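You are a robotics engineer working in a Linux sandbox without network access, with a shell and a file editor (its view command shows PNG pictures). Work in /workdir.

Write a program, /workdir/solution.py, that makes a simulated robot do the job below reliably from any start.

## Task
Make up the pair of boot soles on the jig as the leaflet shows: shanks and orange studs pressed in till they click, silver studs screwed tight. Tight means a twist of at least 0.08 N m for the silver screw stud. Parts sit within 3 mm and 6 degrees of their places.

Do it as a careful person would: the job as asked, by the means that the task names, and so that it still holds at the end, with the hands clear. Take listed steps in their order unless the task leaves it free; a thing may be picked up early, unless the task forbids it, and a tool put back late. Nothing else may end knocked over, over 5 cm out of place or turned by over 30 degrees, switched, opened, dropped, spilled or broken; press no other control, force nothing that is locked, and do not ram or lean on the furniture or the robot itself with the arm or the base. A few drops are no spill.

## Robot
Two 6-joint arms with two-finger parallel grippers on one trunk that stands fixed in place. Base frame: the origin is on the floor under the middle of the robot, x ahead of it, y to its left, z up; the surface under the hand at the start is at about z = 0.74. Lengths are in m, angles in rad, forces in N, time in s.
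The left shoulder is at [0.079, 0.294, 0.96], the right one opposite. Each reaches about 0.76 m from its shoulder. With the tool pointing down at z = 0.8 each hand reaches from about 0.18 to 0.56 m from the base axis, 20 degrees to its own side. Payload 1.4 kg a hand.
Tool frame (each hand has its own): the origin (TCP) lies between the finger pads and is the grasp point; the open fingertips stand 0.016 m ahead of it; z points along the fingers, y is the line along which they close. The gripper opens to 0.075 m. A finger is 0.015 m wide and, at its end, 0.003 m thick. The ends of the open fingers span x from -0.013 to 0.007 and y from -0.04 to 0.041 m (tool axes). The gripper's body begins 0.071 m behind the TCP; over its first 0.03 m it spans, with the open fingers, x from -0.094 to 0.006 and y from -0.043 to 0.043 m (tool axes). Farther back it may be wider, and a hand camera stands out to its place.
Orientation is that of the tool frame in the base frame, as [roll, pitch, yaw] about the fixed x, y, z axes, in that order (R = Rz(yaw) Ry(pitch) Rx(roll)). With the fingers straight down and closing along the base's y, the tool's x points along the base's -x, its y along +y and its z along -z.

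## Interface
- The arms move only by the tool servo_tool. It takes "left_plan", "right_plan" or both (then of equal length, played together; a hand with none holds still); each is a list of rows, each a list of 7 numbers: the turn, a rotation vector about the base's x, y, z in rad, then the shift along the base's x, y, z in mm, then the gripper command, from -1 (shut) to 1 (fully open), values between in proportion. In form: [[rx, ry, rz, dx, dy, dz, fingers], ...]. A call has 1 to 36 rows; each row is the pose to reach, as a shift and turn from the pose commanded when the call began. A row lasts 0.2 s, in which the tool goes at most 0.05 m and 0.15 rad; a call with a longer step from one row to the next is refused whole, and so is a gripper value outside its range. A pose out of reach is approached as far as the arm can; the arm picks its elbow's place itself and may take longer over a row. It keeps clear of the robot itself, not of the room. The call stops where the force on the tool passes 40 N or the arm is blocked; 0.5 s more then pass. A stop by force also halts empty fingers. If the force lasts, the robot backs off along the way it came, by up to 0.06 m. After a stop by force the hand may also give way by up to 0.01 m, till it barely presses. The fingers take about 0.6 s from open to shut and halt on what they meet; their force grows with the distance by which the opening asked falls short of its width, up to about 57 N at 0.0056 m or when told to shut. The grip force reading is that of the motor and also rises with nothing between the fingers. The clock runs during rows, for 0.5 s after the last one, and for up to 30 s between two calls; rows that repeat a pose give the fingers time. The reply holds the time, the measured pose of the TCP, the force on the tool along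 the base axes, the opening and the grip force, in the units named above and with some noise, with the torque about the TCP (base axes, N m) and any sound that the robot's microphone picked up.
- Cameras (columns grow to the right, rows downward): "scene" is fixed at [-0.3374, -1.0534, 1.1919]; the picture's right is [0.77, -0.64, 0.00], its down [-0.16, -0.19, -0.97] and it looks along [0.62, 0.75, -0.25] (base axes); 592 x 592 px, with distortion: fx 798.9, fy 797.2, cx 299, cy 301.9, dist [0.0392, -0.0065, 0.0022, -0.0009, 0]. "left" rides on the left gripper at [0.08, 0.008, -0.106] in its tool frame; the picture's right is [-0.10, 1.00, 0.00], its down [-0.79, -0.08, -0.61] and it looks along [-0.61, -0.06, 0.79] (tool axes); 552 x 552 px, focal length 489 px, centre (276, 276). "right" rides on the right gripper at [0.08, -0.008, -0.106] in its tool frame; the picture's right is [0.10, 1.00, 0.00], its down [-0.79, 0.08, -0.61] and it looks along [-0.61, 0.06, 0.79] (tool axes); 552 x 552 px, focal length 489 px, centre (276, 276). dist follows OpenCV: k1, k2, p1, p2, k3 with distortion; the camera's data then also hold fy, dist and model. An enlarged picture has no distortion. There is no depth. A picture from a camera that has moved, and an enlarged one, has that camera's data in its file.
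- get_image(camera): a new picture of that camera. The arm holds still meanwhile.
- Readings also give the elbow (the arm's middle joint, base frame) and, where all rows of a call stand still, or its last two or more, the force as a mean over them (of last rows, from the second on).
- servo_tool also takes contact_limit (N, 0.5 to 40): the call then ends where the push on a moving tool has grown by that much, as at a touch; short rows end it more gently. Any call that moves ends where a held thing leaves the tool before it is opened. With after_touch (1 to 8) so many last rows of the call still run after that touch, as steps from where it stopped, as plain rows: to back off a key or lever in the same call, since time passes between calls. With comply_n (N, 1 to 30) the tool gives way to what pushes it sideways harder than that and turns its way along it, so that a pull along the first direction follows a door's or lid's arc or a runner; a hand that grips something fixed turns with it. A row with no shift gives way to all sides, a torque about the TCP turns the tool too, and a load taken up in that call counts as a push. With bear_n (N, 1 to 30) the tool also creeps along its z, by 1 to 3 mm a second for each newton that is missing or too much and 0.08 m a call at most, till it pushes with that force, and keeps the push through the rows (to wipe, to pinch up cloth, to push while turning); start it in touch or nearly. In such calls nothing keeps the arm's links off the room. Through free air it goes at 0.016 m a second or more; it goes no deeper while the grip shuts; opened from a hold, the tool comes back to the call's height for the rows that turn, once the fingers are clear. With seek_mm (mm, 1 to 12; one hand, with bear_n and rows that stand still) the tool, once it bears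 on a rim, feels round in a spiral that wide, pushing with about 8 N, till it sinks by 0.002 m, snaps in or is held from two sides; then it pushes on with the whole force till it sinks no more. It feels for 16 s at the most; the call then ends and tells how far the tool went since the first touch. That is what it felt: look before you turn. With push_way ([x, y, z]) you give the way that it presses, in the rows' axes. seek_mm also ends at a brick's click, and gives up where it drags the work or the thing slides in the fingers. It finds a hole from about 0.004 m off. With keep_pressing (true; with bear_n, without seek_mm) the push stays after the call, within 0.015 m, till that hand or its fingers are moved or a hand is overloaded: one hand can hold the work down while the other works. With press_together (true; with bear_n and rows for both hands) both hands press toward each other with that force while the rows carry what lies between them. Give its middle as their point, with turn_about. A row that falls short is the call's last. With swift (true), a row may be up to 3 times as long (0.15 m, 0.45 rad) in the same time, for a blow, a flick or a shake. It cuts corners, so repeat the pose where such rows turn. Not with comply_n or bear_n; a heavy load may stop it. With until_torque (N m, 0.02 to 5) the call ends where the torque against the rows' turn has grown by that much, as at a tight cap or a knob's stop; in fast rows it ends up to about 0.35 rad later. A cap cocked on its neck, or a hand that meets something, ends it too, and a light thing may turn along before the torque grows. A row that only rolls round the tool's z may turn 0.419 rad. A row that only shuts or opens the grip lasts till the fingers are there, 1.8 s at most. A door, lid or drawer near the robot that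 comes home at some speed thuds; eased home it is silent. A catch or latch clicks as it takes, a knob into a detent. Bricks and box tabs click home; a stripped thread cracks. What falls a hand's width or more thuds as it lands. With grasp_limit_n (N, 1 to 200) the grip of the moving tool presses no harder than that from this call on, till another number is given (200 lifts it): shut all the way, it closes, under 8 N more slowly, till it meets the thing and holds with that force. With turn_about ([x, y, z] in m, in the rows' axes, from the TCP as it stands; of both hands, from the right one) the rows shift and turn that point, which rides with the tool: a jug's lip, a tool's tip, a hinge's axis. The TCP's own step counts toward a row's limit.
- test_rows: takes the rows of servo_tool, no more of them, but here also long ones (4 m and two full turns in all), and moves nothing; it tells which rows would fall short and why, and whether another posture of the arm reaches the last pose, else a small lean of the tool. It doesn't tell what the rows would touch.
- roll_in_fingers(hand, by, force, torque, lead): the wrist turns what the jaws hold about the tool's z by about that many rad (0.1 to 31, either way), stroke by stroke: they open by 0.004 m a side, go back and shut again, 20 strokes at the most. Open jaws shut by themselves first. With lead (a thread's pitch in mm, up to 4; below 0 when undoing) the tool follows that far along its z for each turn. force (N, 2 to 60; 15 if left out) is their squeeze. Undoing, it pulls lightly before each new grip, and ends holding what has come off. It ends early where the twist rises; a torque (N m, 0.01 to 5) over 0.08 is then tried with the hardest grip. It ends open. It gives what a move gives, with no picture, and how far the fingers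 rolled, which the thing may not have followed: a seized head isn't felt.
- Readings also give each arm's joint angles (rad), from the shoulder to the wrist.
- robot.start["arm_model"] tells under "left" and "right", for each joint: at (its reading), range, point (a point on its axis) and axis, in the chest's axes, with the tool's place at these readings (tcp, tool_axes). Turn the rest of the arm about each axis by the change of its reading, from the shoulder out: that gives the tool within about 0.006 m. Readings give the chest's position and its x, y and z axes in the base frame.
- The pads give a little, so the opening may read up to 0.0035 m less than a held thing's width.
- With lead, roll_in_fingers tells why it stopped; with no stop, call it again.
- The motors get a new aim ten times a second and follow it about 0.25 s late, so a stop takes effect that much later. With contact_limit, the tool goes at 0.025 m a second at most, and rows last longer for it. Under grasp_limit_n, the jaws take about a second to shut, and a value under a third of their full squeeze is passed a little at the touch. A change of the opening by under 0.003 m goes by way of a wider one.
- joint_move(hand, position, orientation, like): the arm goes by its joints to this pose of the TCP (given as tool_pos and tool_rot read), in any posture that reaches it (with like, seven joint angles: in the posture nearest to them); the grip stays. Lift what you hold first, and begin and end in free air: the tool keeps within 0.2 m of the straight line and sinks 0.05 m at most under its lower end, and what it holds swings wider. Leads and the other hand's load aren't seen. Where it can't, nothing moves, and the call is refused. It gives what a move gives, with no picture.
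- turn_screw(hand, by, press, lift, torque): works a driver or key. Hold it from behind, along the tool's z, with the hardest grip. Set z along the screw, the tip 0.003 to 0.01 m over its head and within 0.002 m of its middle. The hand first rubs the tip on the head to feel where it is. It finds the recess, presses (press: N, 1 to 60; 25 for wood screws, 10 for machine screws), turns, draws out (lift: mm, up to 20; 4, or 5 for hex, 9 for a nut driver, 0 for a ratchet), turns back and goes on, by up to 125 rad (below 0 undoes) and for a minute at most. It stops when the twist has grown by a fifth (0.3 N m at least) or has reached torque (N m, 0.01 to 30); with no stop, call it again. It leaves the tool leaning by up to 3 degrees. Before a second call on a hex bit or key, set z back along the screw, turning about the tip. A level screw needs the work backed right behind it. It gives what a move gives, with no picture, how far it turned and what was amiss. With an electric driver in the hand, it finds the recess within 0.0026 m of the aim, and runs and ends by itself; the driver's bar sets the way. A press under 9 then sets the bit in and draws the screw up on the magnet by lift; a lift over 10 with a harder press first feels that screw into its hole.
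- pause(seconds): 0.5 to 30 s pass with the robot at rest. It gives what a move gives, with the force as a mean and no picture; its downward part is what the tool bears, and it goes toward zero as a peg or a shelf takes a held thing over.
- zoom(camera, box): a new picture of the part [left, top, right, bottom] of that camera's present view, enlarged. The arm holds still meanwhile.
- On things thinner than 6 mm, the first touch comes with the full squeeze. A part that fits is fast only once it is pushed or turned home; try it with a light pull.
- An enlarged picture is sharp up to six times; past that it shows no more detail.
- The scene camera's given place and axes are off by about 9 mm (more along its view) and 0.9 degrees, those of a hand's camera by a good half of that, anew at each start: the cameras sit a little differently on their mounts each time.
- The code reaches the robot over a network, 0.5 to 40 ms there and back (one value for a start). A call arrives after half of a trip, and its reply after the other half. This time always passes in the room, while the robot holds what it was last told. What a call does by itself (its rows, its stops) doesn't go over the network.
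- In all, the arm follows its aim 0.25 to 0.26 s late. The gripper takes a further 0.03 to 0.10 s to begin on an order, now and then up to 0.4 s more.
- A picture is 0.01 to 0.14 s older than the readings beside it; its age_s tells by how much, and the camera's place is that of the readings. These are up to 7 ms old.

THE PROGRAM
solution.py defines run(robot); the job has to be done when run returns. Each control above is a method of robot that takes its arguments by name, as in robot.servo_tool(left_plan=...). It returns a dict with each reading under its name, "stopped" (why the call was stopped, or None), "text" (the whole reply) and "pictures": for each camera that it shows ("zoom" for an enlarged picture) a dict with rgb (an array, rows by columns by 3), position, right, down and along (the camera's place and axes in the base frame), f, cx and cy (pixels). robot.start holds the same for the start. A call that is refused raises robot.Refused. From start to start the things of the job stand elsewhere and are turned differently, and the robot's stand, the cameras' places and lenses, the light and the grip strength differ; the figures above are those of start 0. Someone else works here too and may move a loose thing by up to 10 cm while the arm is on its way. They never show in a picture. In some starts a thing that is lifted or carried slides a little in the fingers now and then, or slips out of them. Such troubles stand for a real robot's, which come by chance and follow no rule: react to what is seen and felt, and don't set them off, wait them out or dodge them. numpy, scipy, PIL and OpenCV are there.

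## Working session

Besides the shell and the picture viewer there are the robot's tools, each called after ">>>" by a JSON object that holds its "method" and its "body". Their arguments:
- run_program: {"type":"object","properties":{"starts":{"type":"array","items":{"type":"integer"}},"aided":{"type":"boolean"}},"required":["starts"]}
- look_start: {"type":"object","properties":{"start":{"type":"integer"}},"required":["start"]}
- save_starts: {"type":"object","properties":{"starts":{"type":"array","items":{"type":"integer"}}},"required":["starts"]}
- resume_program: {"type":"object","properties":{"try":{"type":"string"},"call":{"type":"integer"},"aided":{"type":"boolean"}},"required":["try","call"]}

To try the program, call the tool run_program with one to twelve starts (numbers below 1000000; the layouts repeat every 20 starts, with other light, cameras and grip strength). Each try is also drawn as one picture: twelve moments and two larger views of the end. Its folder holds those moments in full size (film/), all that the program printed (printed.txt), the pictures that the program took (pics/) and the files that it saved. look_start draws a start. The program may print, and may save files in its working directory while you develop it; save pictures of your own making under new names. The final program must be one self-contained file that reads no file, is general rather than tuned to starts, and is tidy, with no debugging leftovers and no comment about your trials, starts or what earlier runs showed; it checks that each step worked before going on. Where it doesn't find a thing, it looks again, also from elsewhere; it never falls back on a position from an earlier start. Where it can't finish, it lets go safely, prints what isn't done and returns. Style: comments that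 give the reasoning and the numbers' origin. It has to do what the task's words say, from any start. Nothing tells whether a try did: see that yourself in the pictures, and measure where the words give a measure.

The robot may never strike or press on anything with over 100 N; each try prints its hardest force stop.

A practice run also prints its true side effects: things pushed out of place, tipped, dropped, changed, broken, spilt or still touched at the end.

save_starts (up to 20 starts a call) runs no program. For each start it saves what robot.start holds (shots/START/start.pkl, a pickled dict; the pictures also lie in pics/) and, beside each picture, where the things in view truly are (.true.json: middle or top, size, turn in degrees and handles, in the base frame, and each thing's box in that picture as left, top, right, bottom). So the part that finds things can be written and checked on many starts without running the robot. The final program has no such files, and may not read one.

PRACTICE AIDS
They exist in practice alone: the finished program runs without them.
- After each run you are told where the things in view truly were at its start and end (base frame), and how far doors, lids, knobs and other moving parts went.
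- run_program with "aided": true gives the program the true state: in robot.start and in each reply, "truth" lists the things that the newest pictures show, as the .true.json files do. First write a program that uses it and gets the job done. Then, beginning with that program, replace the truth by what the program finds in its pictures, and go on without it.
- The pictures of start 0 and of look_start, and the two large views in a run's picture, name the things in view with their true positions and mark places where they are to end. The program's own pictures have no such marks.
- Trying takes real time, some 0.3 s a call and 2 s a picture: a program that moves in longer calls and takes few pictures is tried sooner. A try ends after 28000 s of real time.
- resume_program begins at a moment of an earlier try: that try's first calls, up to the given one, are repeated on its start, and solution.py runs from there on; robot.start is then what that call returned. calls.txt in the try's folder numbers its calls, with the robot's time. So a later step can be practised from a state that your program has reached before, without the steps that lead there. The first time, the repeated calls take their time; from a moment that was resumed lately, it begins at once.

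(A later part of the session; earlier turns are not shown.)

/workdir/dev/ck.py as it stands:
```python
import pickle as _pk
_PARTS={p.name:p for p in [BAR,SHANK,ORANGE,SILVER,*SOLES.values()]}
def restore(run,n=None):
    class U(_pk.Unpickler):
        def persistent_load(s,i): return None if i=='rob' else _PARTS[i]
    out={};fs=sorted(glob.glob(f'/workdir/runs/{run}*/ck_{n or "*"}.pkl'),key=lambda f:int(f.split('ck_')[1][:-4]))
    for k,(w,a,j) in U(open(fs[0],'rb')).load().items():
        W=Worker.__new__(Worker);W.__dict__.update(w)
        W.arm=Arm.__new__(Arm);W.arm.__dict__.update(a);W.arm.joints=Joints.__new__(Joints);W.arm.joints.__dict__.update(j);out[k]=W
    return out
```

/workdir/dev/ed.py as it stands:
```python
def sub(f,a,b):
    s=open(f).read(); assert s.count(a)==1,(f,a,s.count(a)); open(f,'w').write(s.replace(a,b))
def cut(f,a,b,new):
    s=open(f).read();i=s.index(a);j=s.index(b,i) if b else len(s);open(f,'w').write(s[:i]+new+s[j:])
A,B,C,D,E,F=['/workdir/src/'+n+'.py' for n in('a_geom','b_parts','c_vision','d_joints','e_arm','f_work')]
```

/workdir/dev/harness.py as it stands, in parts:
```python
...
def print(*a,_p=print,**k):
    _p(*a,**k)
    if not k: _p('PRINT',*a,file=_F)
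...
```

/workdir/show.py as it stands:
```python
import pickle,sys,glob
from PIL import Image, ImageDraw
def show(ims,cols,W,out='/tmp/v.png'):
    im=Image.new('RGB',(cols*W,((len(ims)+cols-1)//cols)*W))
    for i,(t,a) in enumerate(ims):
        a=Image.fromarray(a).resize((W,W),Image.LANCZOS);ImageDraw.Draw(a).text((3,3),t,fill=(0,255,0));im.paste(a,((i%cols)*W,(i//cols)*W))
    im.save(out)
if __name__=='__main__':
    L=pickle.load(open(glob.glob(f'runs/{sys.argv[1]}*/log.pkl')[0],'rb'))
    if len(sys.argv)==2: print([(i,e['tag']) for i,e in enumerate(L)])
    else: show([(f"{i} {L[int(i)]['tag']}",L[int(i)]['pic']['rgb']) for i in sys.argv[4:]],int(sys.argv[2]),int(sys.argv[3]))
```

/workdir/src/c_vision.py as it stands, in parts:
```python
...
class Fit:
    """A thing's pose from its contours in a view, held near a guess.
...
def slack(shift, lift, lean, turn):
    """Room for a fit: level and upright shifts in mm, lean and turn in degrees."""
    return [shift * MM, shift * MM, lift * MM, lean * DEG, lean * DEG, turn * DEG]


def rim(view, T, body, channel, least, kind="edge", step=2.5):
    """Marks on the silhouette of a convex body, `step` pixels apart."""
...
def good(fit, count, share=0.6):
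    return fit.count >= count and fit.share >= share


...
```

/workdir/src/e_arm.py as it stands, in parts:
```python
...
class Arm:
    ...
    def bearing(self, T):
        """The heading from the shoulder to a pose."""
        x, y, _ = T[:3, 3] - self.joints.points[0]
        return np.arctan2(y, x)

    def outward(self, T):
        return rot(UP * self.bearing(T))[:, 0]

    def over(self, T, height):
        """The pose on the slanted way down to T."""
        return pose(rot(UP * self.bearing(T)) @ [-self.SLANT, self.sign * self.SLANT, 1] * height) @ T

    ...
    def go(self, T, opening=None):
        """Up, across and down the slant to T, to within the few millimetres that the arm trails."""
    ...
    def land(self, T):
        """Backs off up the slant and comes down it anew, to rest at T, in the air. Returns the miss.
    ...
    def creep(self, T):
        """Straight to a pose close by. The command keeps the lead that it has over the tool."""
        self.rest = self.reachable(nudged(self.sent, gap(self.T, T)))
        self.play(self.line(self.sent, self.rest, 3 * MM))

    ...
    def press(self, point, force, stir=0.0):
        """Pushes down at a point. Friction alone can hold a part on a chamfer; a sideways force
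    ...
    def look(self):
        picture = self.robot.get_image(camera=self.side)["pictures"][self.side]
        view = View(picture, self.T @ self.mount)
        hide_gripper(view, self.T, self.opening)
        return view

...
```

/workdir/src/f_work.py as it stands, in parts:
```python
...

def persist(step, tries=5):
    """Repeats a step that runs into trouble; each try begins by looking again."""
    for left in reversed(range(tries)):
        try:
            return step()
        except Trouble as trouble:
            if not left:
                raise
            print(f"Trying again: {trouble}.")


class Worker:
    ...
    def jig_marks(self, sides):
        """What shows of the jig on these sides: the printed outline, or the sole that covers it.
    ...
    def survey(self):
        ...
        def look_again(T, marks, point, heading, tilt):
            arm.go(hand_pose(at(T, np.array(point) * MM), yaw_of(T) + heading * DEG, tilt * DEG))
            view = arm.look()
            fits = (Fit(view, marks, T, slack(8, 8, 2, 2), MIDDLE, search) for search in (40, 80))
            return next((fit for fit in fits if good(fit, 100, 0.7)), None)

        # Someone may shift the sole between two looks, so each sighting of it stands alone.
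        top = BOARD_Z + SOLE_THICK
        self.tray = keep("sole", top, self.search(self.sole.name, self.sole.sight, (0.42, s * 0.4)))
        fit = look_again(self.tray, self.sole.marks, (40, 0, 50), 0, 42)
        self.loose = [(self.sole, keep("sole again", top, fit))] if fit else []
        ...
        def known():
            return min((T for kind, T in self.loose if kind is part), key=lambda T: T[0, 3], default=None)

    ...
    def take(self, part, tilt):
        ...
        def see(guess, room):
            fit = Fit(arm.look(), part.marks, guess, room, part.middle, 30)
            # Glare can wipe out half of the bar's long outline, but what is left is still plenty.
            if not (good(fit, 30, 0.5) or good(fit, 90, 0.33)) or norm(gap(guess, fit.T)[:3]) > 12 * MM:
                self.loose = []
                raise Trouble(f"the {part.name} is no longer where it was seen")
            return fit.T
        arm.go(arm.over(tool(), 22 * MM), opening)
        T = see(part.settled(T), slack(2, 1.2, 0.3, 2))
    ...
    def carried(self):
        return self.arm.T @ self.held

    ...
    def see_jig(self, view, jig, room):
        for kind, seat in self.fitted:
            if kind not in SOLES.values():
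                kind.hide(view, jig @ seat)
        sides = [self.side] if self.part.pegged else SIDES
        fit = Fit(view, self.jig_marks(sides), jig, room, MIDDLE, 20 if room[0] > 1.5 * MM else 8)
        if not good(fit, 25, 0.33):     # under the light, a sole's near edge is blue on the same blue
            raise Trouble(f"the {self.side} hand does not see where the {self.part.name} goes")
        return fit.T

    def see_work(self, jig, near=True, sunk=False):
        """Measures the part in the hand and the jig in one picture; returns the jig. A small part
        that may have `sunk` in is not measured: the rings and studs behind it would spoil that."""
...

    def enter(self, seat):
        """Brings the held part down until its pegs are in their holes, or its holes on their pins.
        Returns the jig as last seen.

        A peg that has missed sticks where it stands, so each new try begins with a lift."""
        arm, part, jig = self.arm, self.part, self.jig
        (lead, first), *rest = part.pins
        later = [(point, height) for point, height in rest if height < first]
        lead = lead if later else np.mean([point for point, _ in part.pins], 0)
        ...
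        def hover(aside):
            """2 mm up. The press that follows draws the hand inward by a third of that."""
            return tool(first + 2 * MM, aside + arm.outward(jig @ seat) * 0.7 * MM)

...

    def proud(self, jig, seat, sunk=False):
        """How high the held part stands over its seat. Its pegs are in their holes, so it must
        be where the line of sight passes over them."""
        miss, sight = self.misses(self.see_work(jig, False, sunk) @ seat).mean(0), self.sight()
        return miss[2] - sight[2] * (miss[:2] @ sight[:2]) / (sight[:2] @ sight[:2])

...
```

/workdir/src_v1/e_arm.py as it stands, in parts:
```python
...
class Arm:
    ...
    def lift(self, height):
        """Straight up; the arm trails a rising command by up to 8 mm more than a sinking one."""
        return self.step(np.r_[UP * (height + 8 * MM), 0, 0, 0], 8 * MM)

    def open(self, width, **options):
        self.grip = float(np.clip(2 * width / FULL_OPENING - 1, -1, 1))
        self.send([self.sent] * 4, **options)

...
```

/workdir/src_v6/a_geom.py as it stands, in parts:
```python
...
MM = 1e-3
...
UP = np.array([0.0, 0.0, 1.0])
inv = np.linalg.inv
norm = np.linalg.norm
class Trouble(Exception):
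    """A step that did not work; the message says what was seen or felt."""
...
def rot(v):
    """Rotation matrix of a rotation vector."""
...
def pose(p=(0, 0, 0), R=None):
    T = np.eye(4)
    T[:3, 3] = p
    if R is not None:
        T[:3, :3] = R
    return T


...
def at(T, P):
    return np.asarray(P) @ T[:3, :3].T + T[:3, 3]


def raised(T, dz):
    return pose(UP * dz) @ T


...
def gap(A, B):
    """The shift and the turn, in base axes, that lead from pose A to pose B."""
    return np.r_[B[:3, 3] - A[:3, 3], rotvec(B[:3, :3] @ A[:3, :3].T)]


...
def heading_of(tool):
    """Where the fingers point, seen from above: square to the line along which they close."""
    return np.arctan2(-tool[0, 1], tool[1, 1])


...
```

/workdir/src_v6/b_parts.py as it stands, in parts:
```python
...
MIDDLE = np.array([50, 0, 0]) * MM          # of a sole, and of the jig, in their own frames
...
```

```bash
cd /workdir && cp -r src src_v7 && python3 dev/ev.py 029 030 | grep -v "see_jig\|fit see \|lay askew" | cut -c1-230
```

```text
029_start40
    3 right clamp bar pic 35 0.61/138 [1.7, -0.0, 0.8, 0.8, -0.7, 0.1] | 0.90/205 [0.1, -0.0, -0.0, 0.0, -0.0, -0.0]
    13 right orange stud pic 121 0.47/20 [0.2, -0.2, 0.8, -0.0, 0.0, 0.0] | 0.68/30 [-0.2, -0.0, 0.1, -0.2, 0.2, -0.1]
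029_start41
    3 right clamp bar pic 32 PRINT Trying again: the fingers closed to 0 mm on the clamp bar.
    3 right clamp bar pic 37 0.68/153 [1.5, -0.1, 0.5, -0.3, -0.2, 0.4] | 0.83/187 [0.0, -0.0, 0.0, 0.0, -0.0, -0.0] | 0.84/189 [0.1, 0.0, -0.0, -0.0, -0.0, -0.0] | 0.84/188 [0.1, 0.0, -0.0, -0.1, -0.0, 0.0]
    10 right orange stud pic 97 0.56/29 [0.1, 0.2, 0.7, 0.0, 0.0, 0.0] | 0.98/54 [0.6, 0.0, -0.1, 0.2, 0.5, -0.2]
    10 right orange stud #295 press<push<push_held stopped in row 4 (right hand): the arm was blocked; the commanded pose
029_start42
    3 right clamp bar pic 37 0.47/103 [0.2, -0.2, 0.7, 0.1, -0.8, 0.4] | 0.88/179 [0.1, 0.0, -0.0, 0.0, -0.0, -0.0]
029_start43
    3 right clamp bar pic 37 0.43/83 [0.2, 0.0, 0.3, 0.7, -1.0, -0.1] | 0.88/157 [0.3, 0.0, -0.1, -0.0, -0.0, -0.0]
    6 left orange stud pic 64 0.58/28 [0.3, -0.0, -0.2, -0.1, 0.0, 0.0] | 0.74/31 [0.9, -0.0, -0.4, -0.1, 1.0, -0.0] | 0.90/38 [1.3, -0.0, -0.2, 0.2, 1.0, -0.0] | 0.90/38 [1.4, 0.0, -0.2, 0.2, 1.0, -0.1]
    9 left orange stud pic 91 0.54/21 [-0.1, 0.1, 0.3, -0.0, 0.0, 0.0] | 0.62/26 [-0.1, -0.0, -0.0, -0.2, 0.7, 0.0] | 0.64/27 [-0.1, -0.0, -0.0, 0.0, 0.8, -0.1] | 0.62/26 [-0.1, -0.0, -0.0, -0.1, 0.7, 0.0]
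    9 left orange stud pic 93 0.59/23 [-0.2, -0.1, 0.0, 0.0, 0.0, 0.0] | 0.62/26 [-0.1, 0.0, 0.1, -0.2, 0.6, 0.0] | 0.64/27 [-0.1, 0.0, 0.1, -0.1, 0.5, 0.0] | 0.64/27 [-0.2, 0.0, 0.1, -0.4, 0.7, 0.1]
    9 left orange stud pic 94 0.54/21 [-0.1, -0.0, 0.1, -0.0, 0.0, 0.0] | 0.64/27 [-0.1, -0.0, 0.1, -0.1, 0.2, 0.2] | 0.67/28 [0.1, 0.0, -0.1, -0.1, 0.5, 0.2] | 0.64/27 [-0.0, -0.0, 0.0, -0.1, 0.4, 0.2]
029_start44
    3 right clamp bar pic 33 0.48/106 [0.6, -0.2, 0.5, -0.4, -0.0, -0.4] | 0.48/107 [0.0, 0.0, -0.0, -0.1, -0.0, -0.0] | 0.48/107 [-0.5, -0.0, 0.0, -0.1, -0.1, -0.0] | 0.86/170 [0.3, -0.0, -0.1, -0.0, -0.0, -0.0]
029_start45
    3 right clamp bar pic 34 0.49/109 [0.4, -0.3, 1.5, -0.7, -0.3, 0.1] | 0.52/114 [0.6, 0.0, -0.1, 0.2, 0.1, 0.0] | 0.88/187 [0.1, 0.0, -0.0, -0.0, -0.0, -0.0]
    6 left orange stud pic 63 0.57/28 [0.3, 0.0, -0.1, -0.1, 0.0, 0.0] | 0.66/29 [0.4, -0.1, -0.2, 0.0, 0.4, 0.3] | 0.56/25 [0.6, -0.0, -0.1, -0.8, 1.3, 0.1] | 0.58/26 [0.4, -0.0, -0.1, -0.1, 1.5, 0.2]
029_start46
    3 right clamp bar pic 35 0.74/162 [3.3, 0.1, -0.4, 0.2, -0.1, 0.9] | 0.87/192 [0.1, 0.0, -0.1, 0.0, -0.0, -0.0] | 0.87/193 [0.1, -0.0, -0.0, 0.0, -0.0, -0.0] | 0.87/193 [0.1, 0.0, -0.1, 0.0, -0.0, -0.0]
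    3 right clamp bar pic 36 0.74/166 [3.2, 0.0, -1.2, -0.1, -0.4, -0.1] | 0.88/196 [0.1, -0.0, -0.0, 0.0, -0.0, -0.0] | 0.88/195 [0.1, -0.0, -0.1, -0.0, -0.0, -0.0] | 0.88/195 [0.1, -0.0, -0.0, -0.0, -0.0, -0.0]
    4 right shank pic 45 0.96/66 [1.3, -0.3, 1.6, 1.2, -0.1, -0.1]
029_start47
    3 right clamp bar pic 33 0.47/107 [0.9, -0.0, 0.5, 0.5, -1.1, 0.5] | 0.52/118 [0.0, 0.0, -0.0, 0.2, 0.0, 0.0] | 0.89/185 [-0.6, -0.2, 1.3, -0.2, -0.8, -0.2]
029_start48
    3 right clamp bar pic 37 0.32/71 [0.3, -0.1, 0.2, 0.4, -0.8, 0.0] | 0.79/157 [0.1, 0.0, -0.0, 0.0, -0.0, 0.0]
    3 right clamp bar pic 42 0.70/144 [1.1, 0.0, -0.2, -0.1, -0.0, -0.0] | 0.70/143 [0.0, -0.0, -0.0, 0.0, -0.0, -0.0] | 0.70/143 [0.0, 0.0, -0.0, -0.0, -0.0, -0.0] | 0.70/143 [0.0, 0.0, -0.0, 0.0, -0.0, -0.0]
    7 left orange stud pic 70 0.55/26 [-0.1, -0.1, -0.1, -0.1, 0.0, 0.0] | 0.68/32 [-0.1, -0.0, -0.0, -0.2, 0.9, -0.0] | 0.67/29 [0.4, -0.0, -0.2, -0.0, 1.8, -0.1] | 0.64/28 [-0.9, 0.1, 0.5, -1.3, 1.0, 0.3]
    11 right orange stud pic 105 0.57/31 [0.1, -0.4, 0.1, -0.1, 0.0, -0.0] | 0.95/55 [0.5, 0.1, -0.1, -0.3, 0.5, -0.2]
029_start54
    1 right right sole #36 go<enter<once stopped in row 13 (right hand): the held thing left the tool; the comm
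    1 right right sole pic 14 PRINT Trying again: the right arm was stopped: stopped in row 13 (right hand): the held thing left the tool; the commanded pose is now the m
    1 right right sole pic 18 0.28/100 [-0.1, 0.1, -0.5, 1.2, -0.7, -0.3] | 1.00/355 [0.0, -0.0, -0.0, 0.0, -0.0, -0.0]
    2 left left sole pic 29 0.20/77 [0.0, 0.3, 0.7, -0.1, 0.6, 0.4] | 0.92/349 [-0.0, -0.0, 0.0, -0.0, 0.0, -0.0]
    3 right clamp bar pic 38 0.38/80 [0.3, 0.0, 0.2, -0.0, -0.3, 0.3] | 0.51/109 [-0.0, -0.0, -0.0, -0.1, -0.0, -0.0] | 0.91/172 [0.2, 0.0, -0.1, -0.1, -0.0, -0.0]
    4 right shank pic 49 0.99/66 [1.2, 0.0, 2.0, -2.1, 0.9, 0.1]
    6 left orange stud pic 70 0.56/29 [0.4, 0.1, -0.2, -0.1, -0.0, 0.0] | 0.72/33 [1.4, -0.0, -0.4, 0.2, -0.3, 0.1] | 0.53/24 [0.7, 0.0, -0.2, 0.3, 0.6, 0.0] | 0.53/24 [0.8, -0.0, -0.2, -0.3, 0.4, 0.1]
    9 left orange stud pic 105 0.55/23 [-0.3, -0.1, 0.0, 0.0, 0.0, -0.0] | 0.55/23 [-0.1, 0.0, 0.1, -0.2, 1.0, 0.1] | 0.52/22 [-0.1, 0.0, 0.1, -0.3, 1.0, 0.1] | 0.55/23 [-0.2, 0.0, 0.2, -0.4, 1.2, 0.1]
030_start49
    3 right clamp bar pic 36 0.48/107 [0.2, -0.1, 0.7, 0.1, -1.1, -0.2] | 0.49/106 [0.3, 0.0, -0.0, -0.0, 0.0, 0.0] | 0.91/180 [0.2, -0.0, -0.1, -0.0, -0.0, -0.0]
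    3 right clamp bar pic 41 0.74/149 [0.5, 0.1, -0.0, -0.2, -0.0, 0.1] | 0.76/153 [0.1, -0.0, -0.0, -0.0, -0.0, -0.0] | 0.75/152 [0.0, -0.0, -0.0, -0.0, -0.0, -0.0] | 0.75/152 [0.0, -0.0, -0.0, 0.0, 0.0, -0.0] | 0.76/154 [-0.2, 0
    9 left orange stud pic 102 0.57/25 [0.0, 0.2, -0.1, -0.1, -0.0, 0.0] | 0.55/24 [-0.0, -0.0, -0.0, -0.1, -0.0, 0.0] | 0.69/29 [-0.1, -0.0, 0.0, -0.8, 0.5, 0.0] | 0.69/29 [-0.1, -0.1, 0.1, -0.9, 0.5, 0.1] | 0.70/30 [-0.6, -0.1, 
    9 left orange stud pic 103 0.56/24 [-0.1, -0.1, 0.1, -0.1, 0.0, 0.0] | 0.52/22 [-0.1, 0.0, 0.1, -0.1, 0.0, 0.0] | 0.63/27 [-0.0, -0.0, 0.0, -0.4, 0.3, 0.4] | 0.63/27 [-0.2, -0.0, 0.1, -0.4, 0.2, 0.6] | 0.66/29 [-0.3, 0.0, 0.2,
    9 left orange stud pic 104 0.53/23 [-0.0, -0.0, 0.1, -0.1, 0.0, -0.0] | 0.53/23 [-0.1, 0.0, 0.1, -0.1, 0.0, 0.0] | 0.66/29 [-0.0, 0.0, -0.0, -0.2, 0.7, 0.4] | 0.68/30 [-0.0, 0.0, -0.0, -0.2, 0.7, 0.3]
    10 right orange stud pic 110 0.57/32 [0.5, -0.5, 0.1, -0.0, 0.0, -0.0] | 0.68/38 [0.9, 0.1, -0.2, -0.1, 0.0, -0.0] | 0.98/58 [0.4, 0.0, -0.1, -0.3, 1.0, 0.4]
    10 right orange stud #320 press<push<push_held stopped in row 4 (right hand): the arm was blocked; the commanded pose
    10 right orange stud push on top
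    10 right orange stud push on top
    17 left silver stud pic 183 PRINT Both soles are made up.
030_start50
    3 right clamp bar pic 33 0.32/66 [-0.2, 0.3, 0.4, -0.4, -0.6, 0.2] | 0.44/85 [0.1, 0.0, -0.1, -0.0, -0.0, -0.0] | 0.79/145 [0.3, 0.0, -0.2, 0.1, -0.0, -0.0]
    3 right clamp bar pic 34 0.75/138 [-0.3, -0.1, 0.2, 0.3, -0.5, -0.2] | 0.78/145 [0.0, -0.1, -0.0, 0.2, -0.0, -0.2] | 0.78/146 [-0.1, 0.0, 0.0, -0.0, 0.0, 0.0] | 0.78/146 [-0.1, 0.0, 0.0, -0.0, 0.0, 0.0] | 0.79/147 [-0.3, -0.0,
    3 right clamp bar pic 38 0.74/139 [1.0, 0.1, -0.4, 0.3, 0.1, 0.0] | 0.76/142 [0.1, -0.0, -0.0, 0.1, -0.0, -0.0] | 0.76/141 [0.1, 0.0, -0.1, 0.2, -0.0, -0.0] | 0.76/141 [0.1, 0.0, -0.1, 0.2, -0.0, -0.0] | 0.76/142 [-0.3, -0.0, 
    3 right clamp bar pic 39 0.71/132 [0.6, 0.0, -0.3, 0.2, 0.1, -0.1] | 0.73/136 [0.2, 0.0, -0.1, 0.1, -0.0, -0.0] | 0.74/137 [0.1, 0.0, -0.1, 0.0, -0.0, -0.0] | 0.74/137 [0.1, 0.0, -0.1, 0.0, -0.0, -0.0] | 0.73/136 [-0.3, -0.0, 
    3 right clamp bar pic 40 0.70/131 [1.2, 0.1, -0.5, 0.0, -0.2, -0.1] | 0.71/132 [0.2, 0.0, -0.1, 0.2, -0.0, -0.0] | 0.72/133 [0.1, 0.0, -0.1, 0.0, -0.0, -0.0] | 0.71/131 [0.1, 0.0, -0.1, 0.1, -0.0, -0.0] | 0.71/131 [-0.2, -0.0,
    17 left silver stud pic 173 PRINT Both soles are made up.
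030_start51
    3 right clamp bar pic 39 0.45/91 [0.3, -0.1, 0.9, 0.4, -0.8, 0.0] | 0.48/94 [1.0, 0.1, -0.1, 0.2, 0.1, 0.0] | 0.93/172 [0.1, 0.0, -0.0, -0.0, -0.0, -0.0]
    3 right clamp bar pic 44 0.73/136 [0.6, -0.0, -0.1, -0.2, 0.0, -0.0] | 0.74/137 [0.0, 0.0, -0.0, 0.0, -0.0, 0.0] | 0.74/137 [0.0, 0.0, -0.0, 0.0, 0.0, 0.0] | 0.74/137 [0.0, 0.0, -0.0, 0.0, 0.0, 0.0] | 0.75/139 [-0.3, -0.0, 0.1
    3 right clamp bar pic 45 0.73/137 [0.5, 0.0, -0.0, -0.0, -0.0, -0.0] | 0.74/139 [0.1, -0.0, -0.0, -0.0, -0.0, -0.0] | 0.74/139 [-0.0, 0.0, 0.0, 0.0, 0.0, 0.0] | 0.73/137 [-0.0, -0.0, 0.0, -0.0, 0.0, -0.0] | 0.74/138 [-0.3, 0.0
    9 left orange stud pic 90 0.58/21 [0.5, -0.1, 0.8, -0.0, 0.0, -0.0] | 0.62/23 [0.1, -0.0, -0.0, -0.0, 0.0, -0.0] | 0.61/22 [0.1, -0.0, -0.1, -0.2, 0.0, -0.2] | 0.64/23 [-0.1, -0.0, 0.0, -0.3, 0.1, 0.1] | 0.63/22 [-0.1, 0.0, 0.
    9 left orange stud pic 91 0.56/18 [-0.2, 0.1, -0.1, -0.0, 0.0, 0.0] | 0.58/22 [0.0, -0.0, -0.0, -0.0, -0.0, -0.0] | 0.62/21 [-0.2, -0.0, 0.1, -1.3, -0.4, -0.2] | 0.62/21 [-0.2, -0.0, 0.1, -1.3, -0.5, -0.2] | 0.61/20 [-0.3, 0.0
    9 left orange stud pic 95 0.56/20 [-0.1, 0.1, -0.0, -0.0, -0.0, -0.0] | 0.57/21 [-0.2, 0.0, 0.1, -0.0, -0.0, -0.0] | 0.79/30 [-0.4, 0.0, 0.2, -0.6, 0.6, 0.7]
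    14 right silver stud pic 172 PRINT Trying again: the silver stud did not find its place.
    14 right silver stud pic 195 PRINT Trying again: the silver stud did not find its place.
    17 left silver stud pic 228 PRINT Both soles are made up.
030_start52
    3 right clamp bar pic 36 0.74/168 [1.9, 0.7, 0.0, 1.0, -0.6, -0.5] | 0.74/167 [0.0, -0.0, -0.0, 0.1, -0.0, -0.0] | 0.75/170 [0.0, -0.0, -0.0, 0.0, -0.0, -0.0] | 0.74/169 [0.0, 0.0, -0.0, 0.0, -0.0, 0.0] | 0.75/171 [-0.1, -0.0,
    3 right clamp bar pic 37 0.74/169 [0.3, 0.0, -0.1, -0.0, -0.2, 0.1] | 0.75/171 [0.0, 0.0, 0.0, -0.0, 0.0, -0.0] | 0.75/171 [0.0, 0.0, -0.0, 0.0, -0.0, -0.0] | 0.75/171 [0.0, -0.0, -0.0, 0.0, -0.0, -0.0] | 0.75/171 [-0.0, -0.0,
    3 right clamp bar pic 41 0.75/170 [1.4, 0.1, -0.5, 0.1, -0.0, -0.0] | 0.76/173 [0.1, 0.0, -0.0, 0.1, -0.0, 0.0] | 0.75/170 [0.0, 0.0, -0.0, 0.0, -0.0, 0.0] | 0.75/170 [0.0, 0.0, -0.0, 0.0, -0.0, 0.0] | 0.75/171 [-0.1, -0.0, 0.
    3 right clamp bar pic 42 0.75/169 [1.1, 0.2, -0.4, -0.3, 0.0, 0.2] | 0.74/168 [0.0, 0.0, -0.0, -0.1, -0.0, 0.0] | 0.74/168 [0.1, 0.0, -0.0, 0.0, -0.0, -0.0] | 0.74/168 [0.1, 0.0, -0.0, 0.0, -0.0, -0.0] | 0.73/166 [-0.1, -0.0, 
    3 right clamp bar pic 43 0.67/152 [0.6, 0.0, -0.2, -0.0, -0.0, 0.0] | 0.65/148 [0.0, -0.0, -0.0, 0.0, -0.0, -0.0] | 0.66/149 [0.0, 0.0, -0.0, -0.0, -0.0, 0.0] | 0.65/148 [0.0, -0.0, -0.0, 0.0, -0.0, -0.0] | 0.66/149 [-0.2, -0.
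    7 left orange stud pic 70 PRINT Trying again: the orange stud is no longer where it was seen.
    8 left orange stud pic 81 PRINT Trying again: the orange stud is no longer where it was seen.
    8 left orange stud pic 88 PRINT Trying again: the left hand does not see where the orange stud goes.
    8 left orange stud pic 91 PRINT Trying again: the left hand does not see where the orange stud goes.
    8 left orange stud pic 94 PRINT Trying again: the left hand does not see where the orange stud goes.
    8 left orange stud pic 97 PRINT Stopped, because the left hand does not see where the orange stud goes. Not done or not finished: left orange studs, right orange stud
030_start53
    3 right clamp bar pic 38 0.64/130 [3.4, 0.1, -0.1, 1.0, -0.2, -1.0] | 0.90/178 [0.3, 0.0, -0.1, -0.0, -0.1, -0.0]
    3 right clamp bar pic 43 0.71/142 [0.3, 0.0, 0.0, 0.0, 0.1, 0.1] | 0.72/143 [0.0, 0.0, -0.0, -0.0, -0.0, -0.0] | 0.63/129 [0.2, 0.0, -0.1, 0.0, -0.0, 0.0] | 0.63/129 [0.2, 0.0, -0.1, 0.1, -0.0, -0.0] | 0.64/132 [-0.0, 0.0, -0.
    6 left orange stud pic 66 0.60/31 [0.1, -0.0, -0.1, -0.1, 0.0, 0.0] | 0.59/32 [0.1, -0.0, -0.0, -0.1, 0.0, 0.0] | 0.75/39 [0.5, -0.0, -0.2, -0.1, 0.2, -0.1] | 0.75/40 [0.5, -0.0, -0.2, -0.1, 0.4, -0.1] | 0.77/40 [0.0, 0.0, 0.0
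    9 left orange stud pic 86 0.46/17 [0.5, 0.2, 0.7, 0.0, 0.0, -0.0] | 0.47/18 [-1.2, 0.5, 0.6, 0.0, 0.0, -0.0] | 0.68/27 [0.0, 0.0, -0.0, 0.1, 0.5, 0.0]
    17 left silver stud pic 157 PRINT Both soles are made up.
030_start55
    3 right clamp bar pic 38 0.71/146 [3.7, 0.2, 0.2, 0.3, -0.3, -0.3] | 0.79/162 [0.1, 0.0, -0.0, 0.0, -0.0, -0.0] | 0.79/162 [0.1, 0.0, -0.0, -0.0, -0.0, 0.0] | 0.79/162 [0.1, 0.0, -0.0, -0.0, -0.0, -0.0] | 0.79/161 [-0.0, -0.0,
    3 right clamp bar pic 42 0.74/152 [1.0, -0.0, -0.4, -0.3, 0.1, 0.0] | 0.78/161 [0.0, -0.0, -0.0, -0.0, -0.0, -0.0] | 0.79/163 [0.1, 0.0, -0.0, 0.0, -0.0, -0.0] | 0.79/163 [0.0, -0.0, -0.0, -0.0, -0.0, -0.0] | 0.80/164 [-0.1, -
    3 right clamp bar pic 43 0.68/141 [0.3, -0.0, 0.0, -0.4, 0.0, 0.1] | 0.69/143 [0.0, -0.0, -0.0, -0.1, -0.0, -0.0] | 0.69/142 [-0.0, -0.0, 0.0, -0.0, -0.0, 0.0] | 0.69/142 [0.0, -0.0, -0.0, -0.0, -0.0, -0.0] | 0.68/141 [-0.2, 0
    13 right orange stud pic 129 0.53/19 [-0.1, 0.2, -0.0, 0.0, -0.0, 0.0] | 0.57/21 [-0.1, 0.0, 0.1, 0.1, -0.0, -0.0] | 0.62/25 [-0.6, -0.0, 0.4, 0.5, -0.4, -0.1]
    13 right orange stud pic 130 0.57/23 [-0.6, -0.1, 0.4, -0.0, 0.0, -0.0] | 0.62/26 [-1.0, -0.1, 0.6, -0.0, 0.0, -0.0] | 0.72/29 [-0.9, -0.1, 0.4, 0.4, 0.1, 0.1] | 0.72/29 [-0.9, -0.1, 0.4, 0.4, 0.1, 0.1] | 0.70/28 [-0.8, -0.1, 
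    17 left silver stud pic 166 PRINT Both soles are made up.
030_start56
    3 right clamp bar pic 37 0.29/65 [0.9, 0.1, -0.1, 1.1, -0.4, -0.0] | 0.78/165 [0.0, -0.0, -0.0, -0.1, -0.0, -0.0]
    12 right orange stud pic 112 0.54/29 [0.1, 0.2, 0.6, 0.1, 0.0, 0.0] | 0.58/31 [-0.2, 0.0, 0.1, 0.2, 0.0, -0.0] | 0.80/44 [-0.1, -0.0, 0.0, 0.1, 0.4, 0.6]
    17 left silver stud pic 156 PRINT Both soles are made up.
030_start57
    3 right clamp bar pic 35 0.38/77 [0.5, 0.0, 0.5, -0.0, -1.0, 0.2] | 0.83/160 [0.2, -0.0, -0.1, -0.1, -0.0, -0.0]
    3 right clamp bar pic 41 0.69/133 [0.5, -0.1, -0.0, -0.1, -0.2, -0.1] | 0.69/132 [0.1, -0.0, -0.0, 0.0, -0.0, -0.0] | 0.70/134 [-0.0, -0.0, 0.0, -0.0, 0.0, -0.0] | 0.69/133 [-0.0, 0.0, -0.0, 0.0, 0.0, 0.0] | 0.70/134 [-0.2, 0.
    9 left orange stud pic 85 0.53/19 [-0.0, 0.1, 0.0, 0.0, 0.0, -0.0] | 0.57/20 [-0.8, 0.1, 0.7, 0.0, 0.0, -0.0] | 0.58/22 [0.2, -0.0, -0.2, 0.0, -0.1, 0.1] | 0.51/18 [-0.2, -0.0, 0.1, 0.0, 0.4, 0.0] | 0.59/22 [-0.0, -0.0, 0.0, -
    17 left silver stud pic 161 PRINT Both soles are made up.
030_start58
    3 right clamp bar pic 37 0.32/69 [1.2, -0.3, 0.6, 0.9, -0.4, -0.1] | 0.75/156 [0.1, 0.0, -0.1, -0.0, -0.0, -0.0] | 0.74/155 [0.1, 0.0, -0.0, 0.0, -0.0, 0.0] | 0.75/156 [0.1, 0.0, -0.0, -0.0, -0.0, -0.0] | 0.75/157 [-0.0, -0.0,
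    3 right clamp bar pic 38 0.73/153 [-0.1, 0.1, 0.0, 0.2, -0.1, -0.0] | 0.73/152 [-0.0, 0.0, 0.0, 0.0, 0.0, 0.0] | 0.73/152 [-0.0, 0.0, 0.0, 0.0, 0.0, 0.0] | 0.73/152 [-0.0, 0.0, 0.0, 0.0, 0.0, 0.0] | 0.73/152 [-0.2, 0.0, 0.1, 0
    3 right clamp bar pic 39 0.72/151 [1.6, 0.1, -0.5, 0.3, -0.0, -0.0] | 0.76/158 [0.1, 0.0, -0.0, 0.0, -0.0, 0.0] | 0.75/156 [0.0, 0.0, -0.0, 0.0, -0.0, 0.0] | 0.75/156 [0.0, 0.0, -0.0, 0.0, -0.0, 0.0] | 0.75/157 [-0.1, 0.0, 0.0
    3 right clamp bar pic 40 0.74/156 [1.4, 0.1, -0.5, -0.1, 0.0, -0.0] | 0.75/157 [0.0, 0.0, -0.0, 0.0, -0.0, 0.0] | 0.76/158 [-0.0, 0.0, 0.0, -0.0, 0.0, 0.0] | 0.76/158 [-0.0, 0.0, 0.0, -0.0, 0.0, 0.0] | 0.76/158 [-0.1, -0.0, 0.
    3 right clamp bar pic 41 0.71/148 [0.5, -0.1, -0.0, -0.3, 0.1, -0.1] | 0.73/151 [0.0, -0.0, -0.0, -0.0, -0.0, -0.0] | 0.73/151 [-0.0, -0.0, 0.0, 0.0, -0.0, -0.0] | 0.73/151 [-0.0, -0.0, 0.0, -0.0, -0.0, -0.0] | 0.73/152 [-0.1,
    6 left orange stud pic 63 0.59/27 [0.2, -0.0, -0.0, -0.1, 0.0, -0.0] | 0.51/21 [0.5, -0.0, -0.2, -0.1, 0.0, -0.0] | 0.53/20 [0.6, -0.2, -0.2, -2.7, 1.7, 0.2] | 0.76/31 [1.0, -0.0, -0.2, -2.2, 3.9, 0.2] | 0.68/25 [0.8, 0.0, -0.
    13 right orange stud pic 122 0.53/25 [-0.4, -0.1, 0.3, -0.0, 0.0, 0.0] | 0.67/32 [-0.8, -0.0, 0.4, 0.0, 0.0, 0.0] | 0.67/32 [-0.5, -0.0, 0.3, 0.3, 0.9, -0.9] | 0.67/32 [-0.6, -0.1, 0.4, 0.3, 0.8, -0.2] | 0.67/32 [-0.7, -0.0, 0
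    17 left silver stud pic 155 PRINT Both soles are made up.
030_start59
    3 right clamp bar pic 38 0.48/102 [0.9, -0.0, -0.3, 0.5, -0.4, 0.6] | 0.93/181 [0.1, 0.0, -0.0, -0.0, -0.0, -0.0]
    9 left orange stud pic 91 0.59/23 [0.2, 0.0, 0.5, 0.1, 0.0, 0.0] | 0.62/25 [-0.6, 0.1, 0.4, 0.1, 0.0, -0.0] | 0.66/27 [0.1, -0.0, -0.0, -0.1, 0.1, -0.4] | 0.65/26 [0.0, 0.0, -0.0, 0.0, 0.1, -0.1] | 0.66/27 [-0.1, 0.0, 0.0, 0.1
    9 left orange stud pic 93 0.54/21 [-0.2, 0.2, 0.2, -0.0, 0.0, -0.0] | 0.51/20 [-0.3, 0.0, 0.2, -0.0, 0.0, -0.0] | 0.53/20 [-0.2, 0.0, 0.1, -0.4, 1.0, -0.2] | 0.55/21 [-0.2, 0.0, 0.1, -0.5, 0.8, -0.3] | 0.53/20 [-0.2, 0.0, 0.2,
    15 right silver stud pic 164 PRINT Trying again: the silver stud did not find its place.
    17 left silver stud pic 188 PRINT Both soles are made up.
030_start61
    3 right clamp bar pic 39 0.44/81 [0.9, 0.1, 0.4, 0.3, -1.1, 0.2] | 0.92/159 [0.2, -0.0, -0.1, -0.0, -0.0, -0.0]
    3 right clamp bar pic 46 0.73/127 [0.3, -0.0, -0.0, -0.2, 0.1, -0.0] | 0.73/126 [0.1, -0.0, -0.0, -0.1, -0.0, -0.0] | 0.73/126 [0.0, 0.0, -0.0, 0.0, 0.0, 0.0] | 0.73/126 [0.0, 0.0, -0.0, 0.0, 0.0, 0.0] | 0.74/127 [-0.3, 0.0, 0
    12 right orange stud pic 127 0.53/23 [-0.1, 0.3, -0.1, 0.1, 0.0, -0.0] | 0.50/18 [0.3, 0.0, -0.2, 0.0, 0.0, -0.0] | 0.49/17 [1.1, -0.1, -0.2, 0.5, 4.1, -0.1] | 0.49/17 [1.1, -0.1, -0.2, 0.5, 4.1, -0.1] | 0.58/21 [0.7, -0.0, -0
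    12 right orange stud pic 128 0.56/24 [-0.1, -0.2, 0.2, 0.1, 0.0, -0.0] | 0.57/24 [-1.1, -0.0, 0.4, 0.1, 0.0, 0.0] | 0.71/29 [-0.2, 0.0, 0.1, 0.1, 0.4, 0.2] | 0.71/29 [-0.2, 0.0, 0.1, 0.1, 0.4, 0.2] | 0.71/30 [-0.3, 0.0, 0.1, 0
    17 left silver stud pic 173 PRINT Both soles are made up.
030_start68
    3 right clamp bar pic 40 0.35/77 [0.5, -0.0, -0.3, 0.4, -0.9, -0.0] | 0.80/164 [0.1, 0.0, -0.1, 0.1, -0.0, 0.0]
    3 right clamp bar pic 42 0.73/152 [2.1, 0.0, -0.7, 0.1, 0.1, -0.1] | 0.78/160 [0.0, -0.0, -0.0, -0.0, -0.0, -0.0] | 0.77/159 [0.1, 0.0, -0.0, -0.0, -0.0, 0.0] | 0.77/159 [0.1, 0.0, -0.0, -0.0, -0.0, 0.0] | 0.78/160 [-0.1, 0.0,
    3 right clamp bar pic 43 0.74/154 [2.2, 0.1, -0.8, -0.2, -0.0, 0.0] | 0.79/162 [0.1, 0.0, -0.0, -0.0, -0.0, -0.0] | 0.78/161 [0.1, -0.0, -0.0, -0.0, -0.0, -0.0] | 0.78/161 [0.1, -0.0, -0.0, -0.0, -0.0, -0.0] | 0.79/162 [-0.1, 
    3 right clamp bar pic 45 0.73/152 [0.9, 0.0, -0.3, -0.4, 0.1, 0.0] | 0.74/154 [0.1, 0.0, -0.0, -0.0, -0.0, -0.0] | 0.73/152 [0.1, 0.0, -0.0, -0.0, -0.0, -0.0] | 0.74/153 [0.1, 0.0, -0.0, 0.0, -0.0, -0.0] | 0.74/153 [-0.1, 0.0,
    3 right clamp bar pic 46 0.70/144 [0.6, 0.0, -0.2, 0.0, 0.1, 0.0] | 0.71/145 [0.0, -0.0, -0.0, -0.0, -0.0, -0.0] | 0.70/144 [0.0, -0.0, -0.0, -0.0, -0.0, -0.0] | 0.70/144 [0.0, -0.0, -0.0, -0.0, -0.0, -0.0] | 0.71/145 [-0.2, 0
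    9 left orange stud pic 94 0.56/22 [-0.1, 0.2, 0.4, -0.0, 0.0, 0.0] | 0.58/22 [-0.4, 0.0, 0.2, -0.0, 0.0, 0.0] | 0.61/23 [-0.2, 0.0, 0.1, -0.4, 1.3, 0.9] | 0.61/23 [-0.2, -0.0, 0.1, -0.4, 1.4, 0.8] | 0.61/23 [-0.3, 0.0, 0.1, -0
    11 right orange stud pic 109 0.59/26 [-0.0, 0.2, -0.4, 0.0, 0.0, -0.0] | 0.60/26 [0.2, 0.0, -0.1, 0.0, 0.0, -0.0] | 0.57/24 [0.6, 0.0, -0.2, 0.2, 0.4, -0.8] | 0.60/25 [0.5, 0.0, -0.2, 0.2, 0.6, -0.7] | 0.60/24 [0.5, 0.0, -0.2,
    11 right orange stud pic 114 0.57/28 [-0.0, -0.0, -0.0, 0.0, 0.0, -0.0] | 0.55/23 [0.3, 0.0, -0.1, -0.0, 0.0, -0.0] | 0.55/23 [-0.0, -0.0, -0.0, -0.3, 1.0, -0.2] | 0.55/23 [0.2, -0.0, -0.1, -0.3, 0.6, -0.4] | 0.58/25 [-0.1, -0
    13 right orange stud pic 131 0.50/22 [-0.1, 0.0, -0.2, -0.0, -0.0, 0.0] | 0.47/20 [-0.2, -0.0, 0.1, -0.0, -0.0, 0.0] | 0.53/24 [-1.0, -0.0, 0.8, 0.6, -0.4, -0.1] | 0.53/24 [-0.7, -0.0, 0.5, 1.0, -0.6, -0.0] | 0.51/22 [-1.0, 0.
    13 right orange stud pic 132 0.59/26 [-0.5, -0.1, 0.7, -0.0, 0.0, -0.0] | 0.72/31 [-0.7, -0.0, 0.4, 0.0, 0.0, -0.0] | 0.72/31 [-0.6, -0.0, 0.3, 0.4, 1.1, -1.0] | 0.72/31 [-0.6, -0.0, 0.3, 0.4, 1.1, -0.6] | 0.70/31 [-0.6, -0.0,
    14 right silver stud pic 136 PRINT Trying again: the silver stud is no longer where it was seen.
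    16 left silver stud pic 154 PRINT Trying again: the silver stud is no longer where it was seen.
    17 left silver stud pic 170 PRINT Both soles are made up.
```

```bash
cd /workdir && cat > /tmp/e.py <<'EOF'
exec(open('/workdir/dev/ed.py').read())
sub(F,"def persist(step, tries=5):","def persist(step, tries=8):")
sub(F,"""            fit = Fit(arm.look(), part.marks, guess, room, part.middle, 30)
            # Glare can wipe out half of the bar's long outline, but what is left is still plenty.
            if not (good(fit, 30, 0.5) or good(fit, 90, 0.33)) or norm(gap(guess, fit.T)[:3]) > 12 * MM:
                self.loose = []
                raise Trouble(f"the {part.name} is no longer where it was seen")
            return fit.T
""","""            view = arm.look()
            fit = Fit(view, part.marks, guess, room, part.middle, 30)
            # Glare can wipe out half of a long outline, but what is left is still plenty.
            if not (good(fit, 30, 0.5) or good(fit, 45, 0.33)) or norm(gap(guess, fit.T)[:3]) > 12 * MM:
                self.loose = []
                raise Trouble(f"the {part.name} is no longer where it was seen")
            return fit.T
""")
sub(F,"""        fit = Fit(view, self.jig_marks(sides), jig, room, MIDDLE, 20 if room[0] > 1.5 * MM else 8)
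        if not good(fit, 25, 0.33):     # under the light, a sole's near edge is blue on the same blue
""","""        fit = Fit(view, self.jig_marks(sides), jig, room, MIDDLE, 20 if room[0] > 1.5 * MM else 8)
        for search in (24, 56):         # play in the wrist can tip the whole view by some degrees
            if not good(fit, 25, 0.7):
                wide = Fit(view, self.jig_marks(sides), jig, slack(search / 6, search / 12, 1, 1), MIDDLE, search)
                fit = wide if good(wide, 1.3 * fit.count, 0.45) else fit
        if not good(fit, 25, 0.33):     # under the light, a sole's near edge is blue on the same blue
""")
EOF
python3 /tmp/e.py
cat > /tmp/t.py <<'EOF'
exec(open('/workdir/dev/lib.py').read());exec(open('/workdir/dev/ck.py').read())
import re
# statistics of `see` fits, by part
st={}
for d in sorted(glob.glob('/workdir/runs/0[23][09]*')):
    cur=None
    for l in open(d+'/dev.txt'):
        if l.startswith('====='): cur=' '.join(l.split()[3:-1])
        m=re.match(r'   fit see share ([\d.]+) n (\d+) x \[([^]]*)\]',l)
        if m: st.setdefault(cur,[]).append((float(m[1]),int(m[2]),d[-7:]))
for k,v in st.items(): print(k,len(v),sorted(v)[:9])
EOF
python3 /tmp/t.py
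```

```text
right sole 56 [(0.94, 424, 'start54'), (0.95, 407, 'start68'), (0.95, 408, 'start58'), (0.95, 437, 'start48'), (0.96, 402, 'start68'), (0.96, 407, 'start56'), (0.96, 413, 'start40'), (0.96, 413, 'start52'), (0.96, 413, 'start54')]
left sole 53 [(0.14, 56, '_start0'), (0.94, 468, 'start42'), (0.95, 416, 'start56'), (0.95, 432, '_start4'), (0.95, 444, 'start54'), (0.95, 462, 'start68'), (0.96, 408, '_start2'), (0.96, 411, 'start56'), (0.96, 418, 'start48')]
clamp bar 113 [(0.45, 135, 'start52'), (0.5, 125, 'start48'), (0.5, 149, 'start55'), (0.5, 150, 'start53'), (0.52, 156, 'start55'), (0.56, 150, 'start48'), (0.59, 161, 'start52'), (0.6, 150, 'start48'), (0.6, 180, 'start53')]
shank 136 [(0.68, 76, 'start68'), (0.7, 91, 'start58'), (0.76, 96, 'start49'), (0.76, 109, 'start50'), (0.76, 113, 'start46'), (0.76, 113, 'start59'), (0.76, 114, 'start42'), (0.78, 102, 'start58'), (0.78, 120, 'start44')]
orange stud 504 [(0.0, 0, 'start52'), (0.03, 2, 'start52'), (0.83, 54, 'start41'), (0.84, 52, 'start49'), (0.84, 52, 'start49'), (0.84, 52, 'start51'), (0.84, 58, 'start48'), (0.85, 50, 'start61'), (0.85, 53, 'start43')]
silver stud 231 [(0.46, 61, 'start68'), (0.48, 59, 'start68'), (0.53, 71, 'start68'), (0.54, 69, 'start68'), (0.59, 72, 'start68'), (0.61, 75, 'start43'), (0.61, 77, 'start68'), (0.61, 77, 'start68'), (0.61, 79, 'start68')]
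```

```bash
cd /workdir && cat > /tmp/e.py <<'EOF'
exec(open('/workdir/dev/ed.py').read())
cut(F,"    def enter(self, seat):","    def proud(self",'''    def hover(self, seat, aside):
        """The tool's pose with the held part 2 mm short of meeting its seat. The press that
        follows draws the hand inward by a third of that."""
        aside = aside + self.arm.outward(seat) * 0.7 * MM
        return pose(aside) @ raised(seat, self.part.pins[0][1] + 2 * MM) @ inv(self.held)

    def feel(self, jig, seat, beside):
        """Sets the held part down beside its place, where its height is known. Along the line of
        sight that gives its distance: to 0.25 mm in height, against 1.5 mm from the grip."""
        arm = self.arm
        for _ in range(4):
            arm.land(self.hover(jig @ seat, beside))
            arm.press(self.carried()[:3, 3], 2)
            jig = self.see_work(jig, near=False)
            misses, sight = self.misses(jig @ seat), self.sight()
            if norm(misses[:, :2], axis=1).min() > 2.8 * MM:        # else it may have slipped into the hole
                short = self.part.pins[0][1] - misses[:, 2].min()
                farther = short * sight[2] / (sight[2] ** 2 + (0.25 / 1.5) ** 2)
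                self.held, self.felt = inv(arm.T) @ pose(sight * farther) @ self.carried(), True
                break
        return jig

    def enter(self, seat):
        """Brings the held part down until its pegs are in their holes, or its holes on their pins.
        Returns the jig as last seen.

        A peg that has missed sticks where it stands, so each new try begins with a lift."""
        arm, part, jig = self.arm, self.part, self.jig
        (lead, first), *rest = part.pins
        later = [(point, height) for point, height in rest if height < first]
        lead = lead if later else np.mean([point for point, _ in part.pins], 0)

        def is_in(mouth, jig):
            """Plainly below the mouth; or so near the hole's axis that it could not rest on the rim."""
            misses = self.misses(jig @ seat) - UP * (mouth - part.entered)
            return misses[:, 2].max() < 0 or norm(misses + UP * part.entered, axis=1).max() < 1.6 * MM

        beside = rot(UP * arm.bearing(jig @ seat)) @ [-1, self.sign, 0] * (3.8 if part.pegged else 5.3) * MM
        arm.go(arm.over(self.hover(jig @ seat, beside * (part is not self.sole)), 10 * MM))
        jig, self.felt = self.see_work(jig, near=False), False
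        for aim in self.AIMS:
            if not self.felt and part is not self.sole:
                jig = self.feel(jig, seat, beside)
            aside = rot(UP * heading_of(arm.T)) @ [*aim, 0] * MM * (0.35 if part is self.sole else 1)
            for _ in range(4):
                arm.land(self.hover(jig @ seat, aside))
                jig = self.see_work(jig)
                if norm(gap(arm.T, self.hover(jig @ seat, aside))[:2]) < 0.8 * MM:
                    break
            arm.press(at(self.carried(), lead), 2, stir=1.5)
            if not arm.clicked and not is_in(first, self.see_work(jig, sunk=True)):
                continue
            for point, mouth in later:      # gently: pushed so far from the grip, a sole pivots in the fingers
                arm.creep(raised(jig @ seat, mouth - 5 * MM) @ inv(self.held))
                arm.press(at(self.carried(), point), 0, stir=1)
            if all(is_in(mouth, self.see_work(jig)) for _, mouth in later):
                return jig
        raise Trouble(f"the {part.name} did not find its place")

''')
EOF
python3 /tmp/e.py
cat > /tmp/t.py <<'EOF'
import re,glob,numpy as np
# set-down positions (first MISS of each step), by part
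st={}
for d in sorted(glob.glob('/workdir/runs/0[23][09]*')):
    if '020' in d: continue
    cur=None
    for l in open(d+'/dev.txt'):
        if l.startswith('====='): cur=' '.join(l.split()[3:-1]);first=True
        if l.startswith('   MISS') and first:
            first=False;p=np.array(eval(re.search(r'(\[\[.*\]\])',l)[1]))
            st.setdefault(cur,[]).append((round(np.hypot(p[:,0],p[:,1]).min(),1),round(p[:,2].min(),1)))
for k,v in st.items():
    if 'sole' not in k: print(k,len(v),[tuple(map(float,x)) for x in sorted(v)[:8]],'z',np.percentile([x[1] for x in v],[0,5,50,95,100]))
EOF
python3 /tmp/t.py
```

```text
clamp bar 22 [(5.6, 15.4), (6.2, 15.9), (6.6, 14.2), (6.8, 14.2), (6.9, 14.3), (6.9, 14.3), (7.1, 14.2), (7.2, 14.4)] z [13.7   13.8   14.2   15.685 15.9  ]
shank 44 [(2.5, 7.0), (2.6, 8.0), (2.7, 7.3), (2.9, 6.8), (3.1, 6.6), (3.3, 6.8), (3.4, 7.1), (3.5, 6.9)] z [6.1   6.515 7.1   7.785 8.   ]
orange stud 166 [(1.6, 4.4), (1.6, 6.6), (2.6, 6.8), (2.7, 6.8), (2.8, 7.1), (3.0, 6.9), (3.1, 6.7), (3.1, 7.2)] z [4.4   6.425 6.8   7.2   7.4  ]
silver stud 76 [(1.1, 6.8), (2.9, 7.0), (2.9, 7.9), (3.2, 7.0), (3.3, 6.8), (3.3, 7.1), (3.5, 7.6), (3.5, 7.8)] z [6.3   6.575 7.4   8.825 9.8  ]
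```

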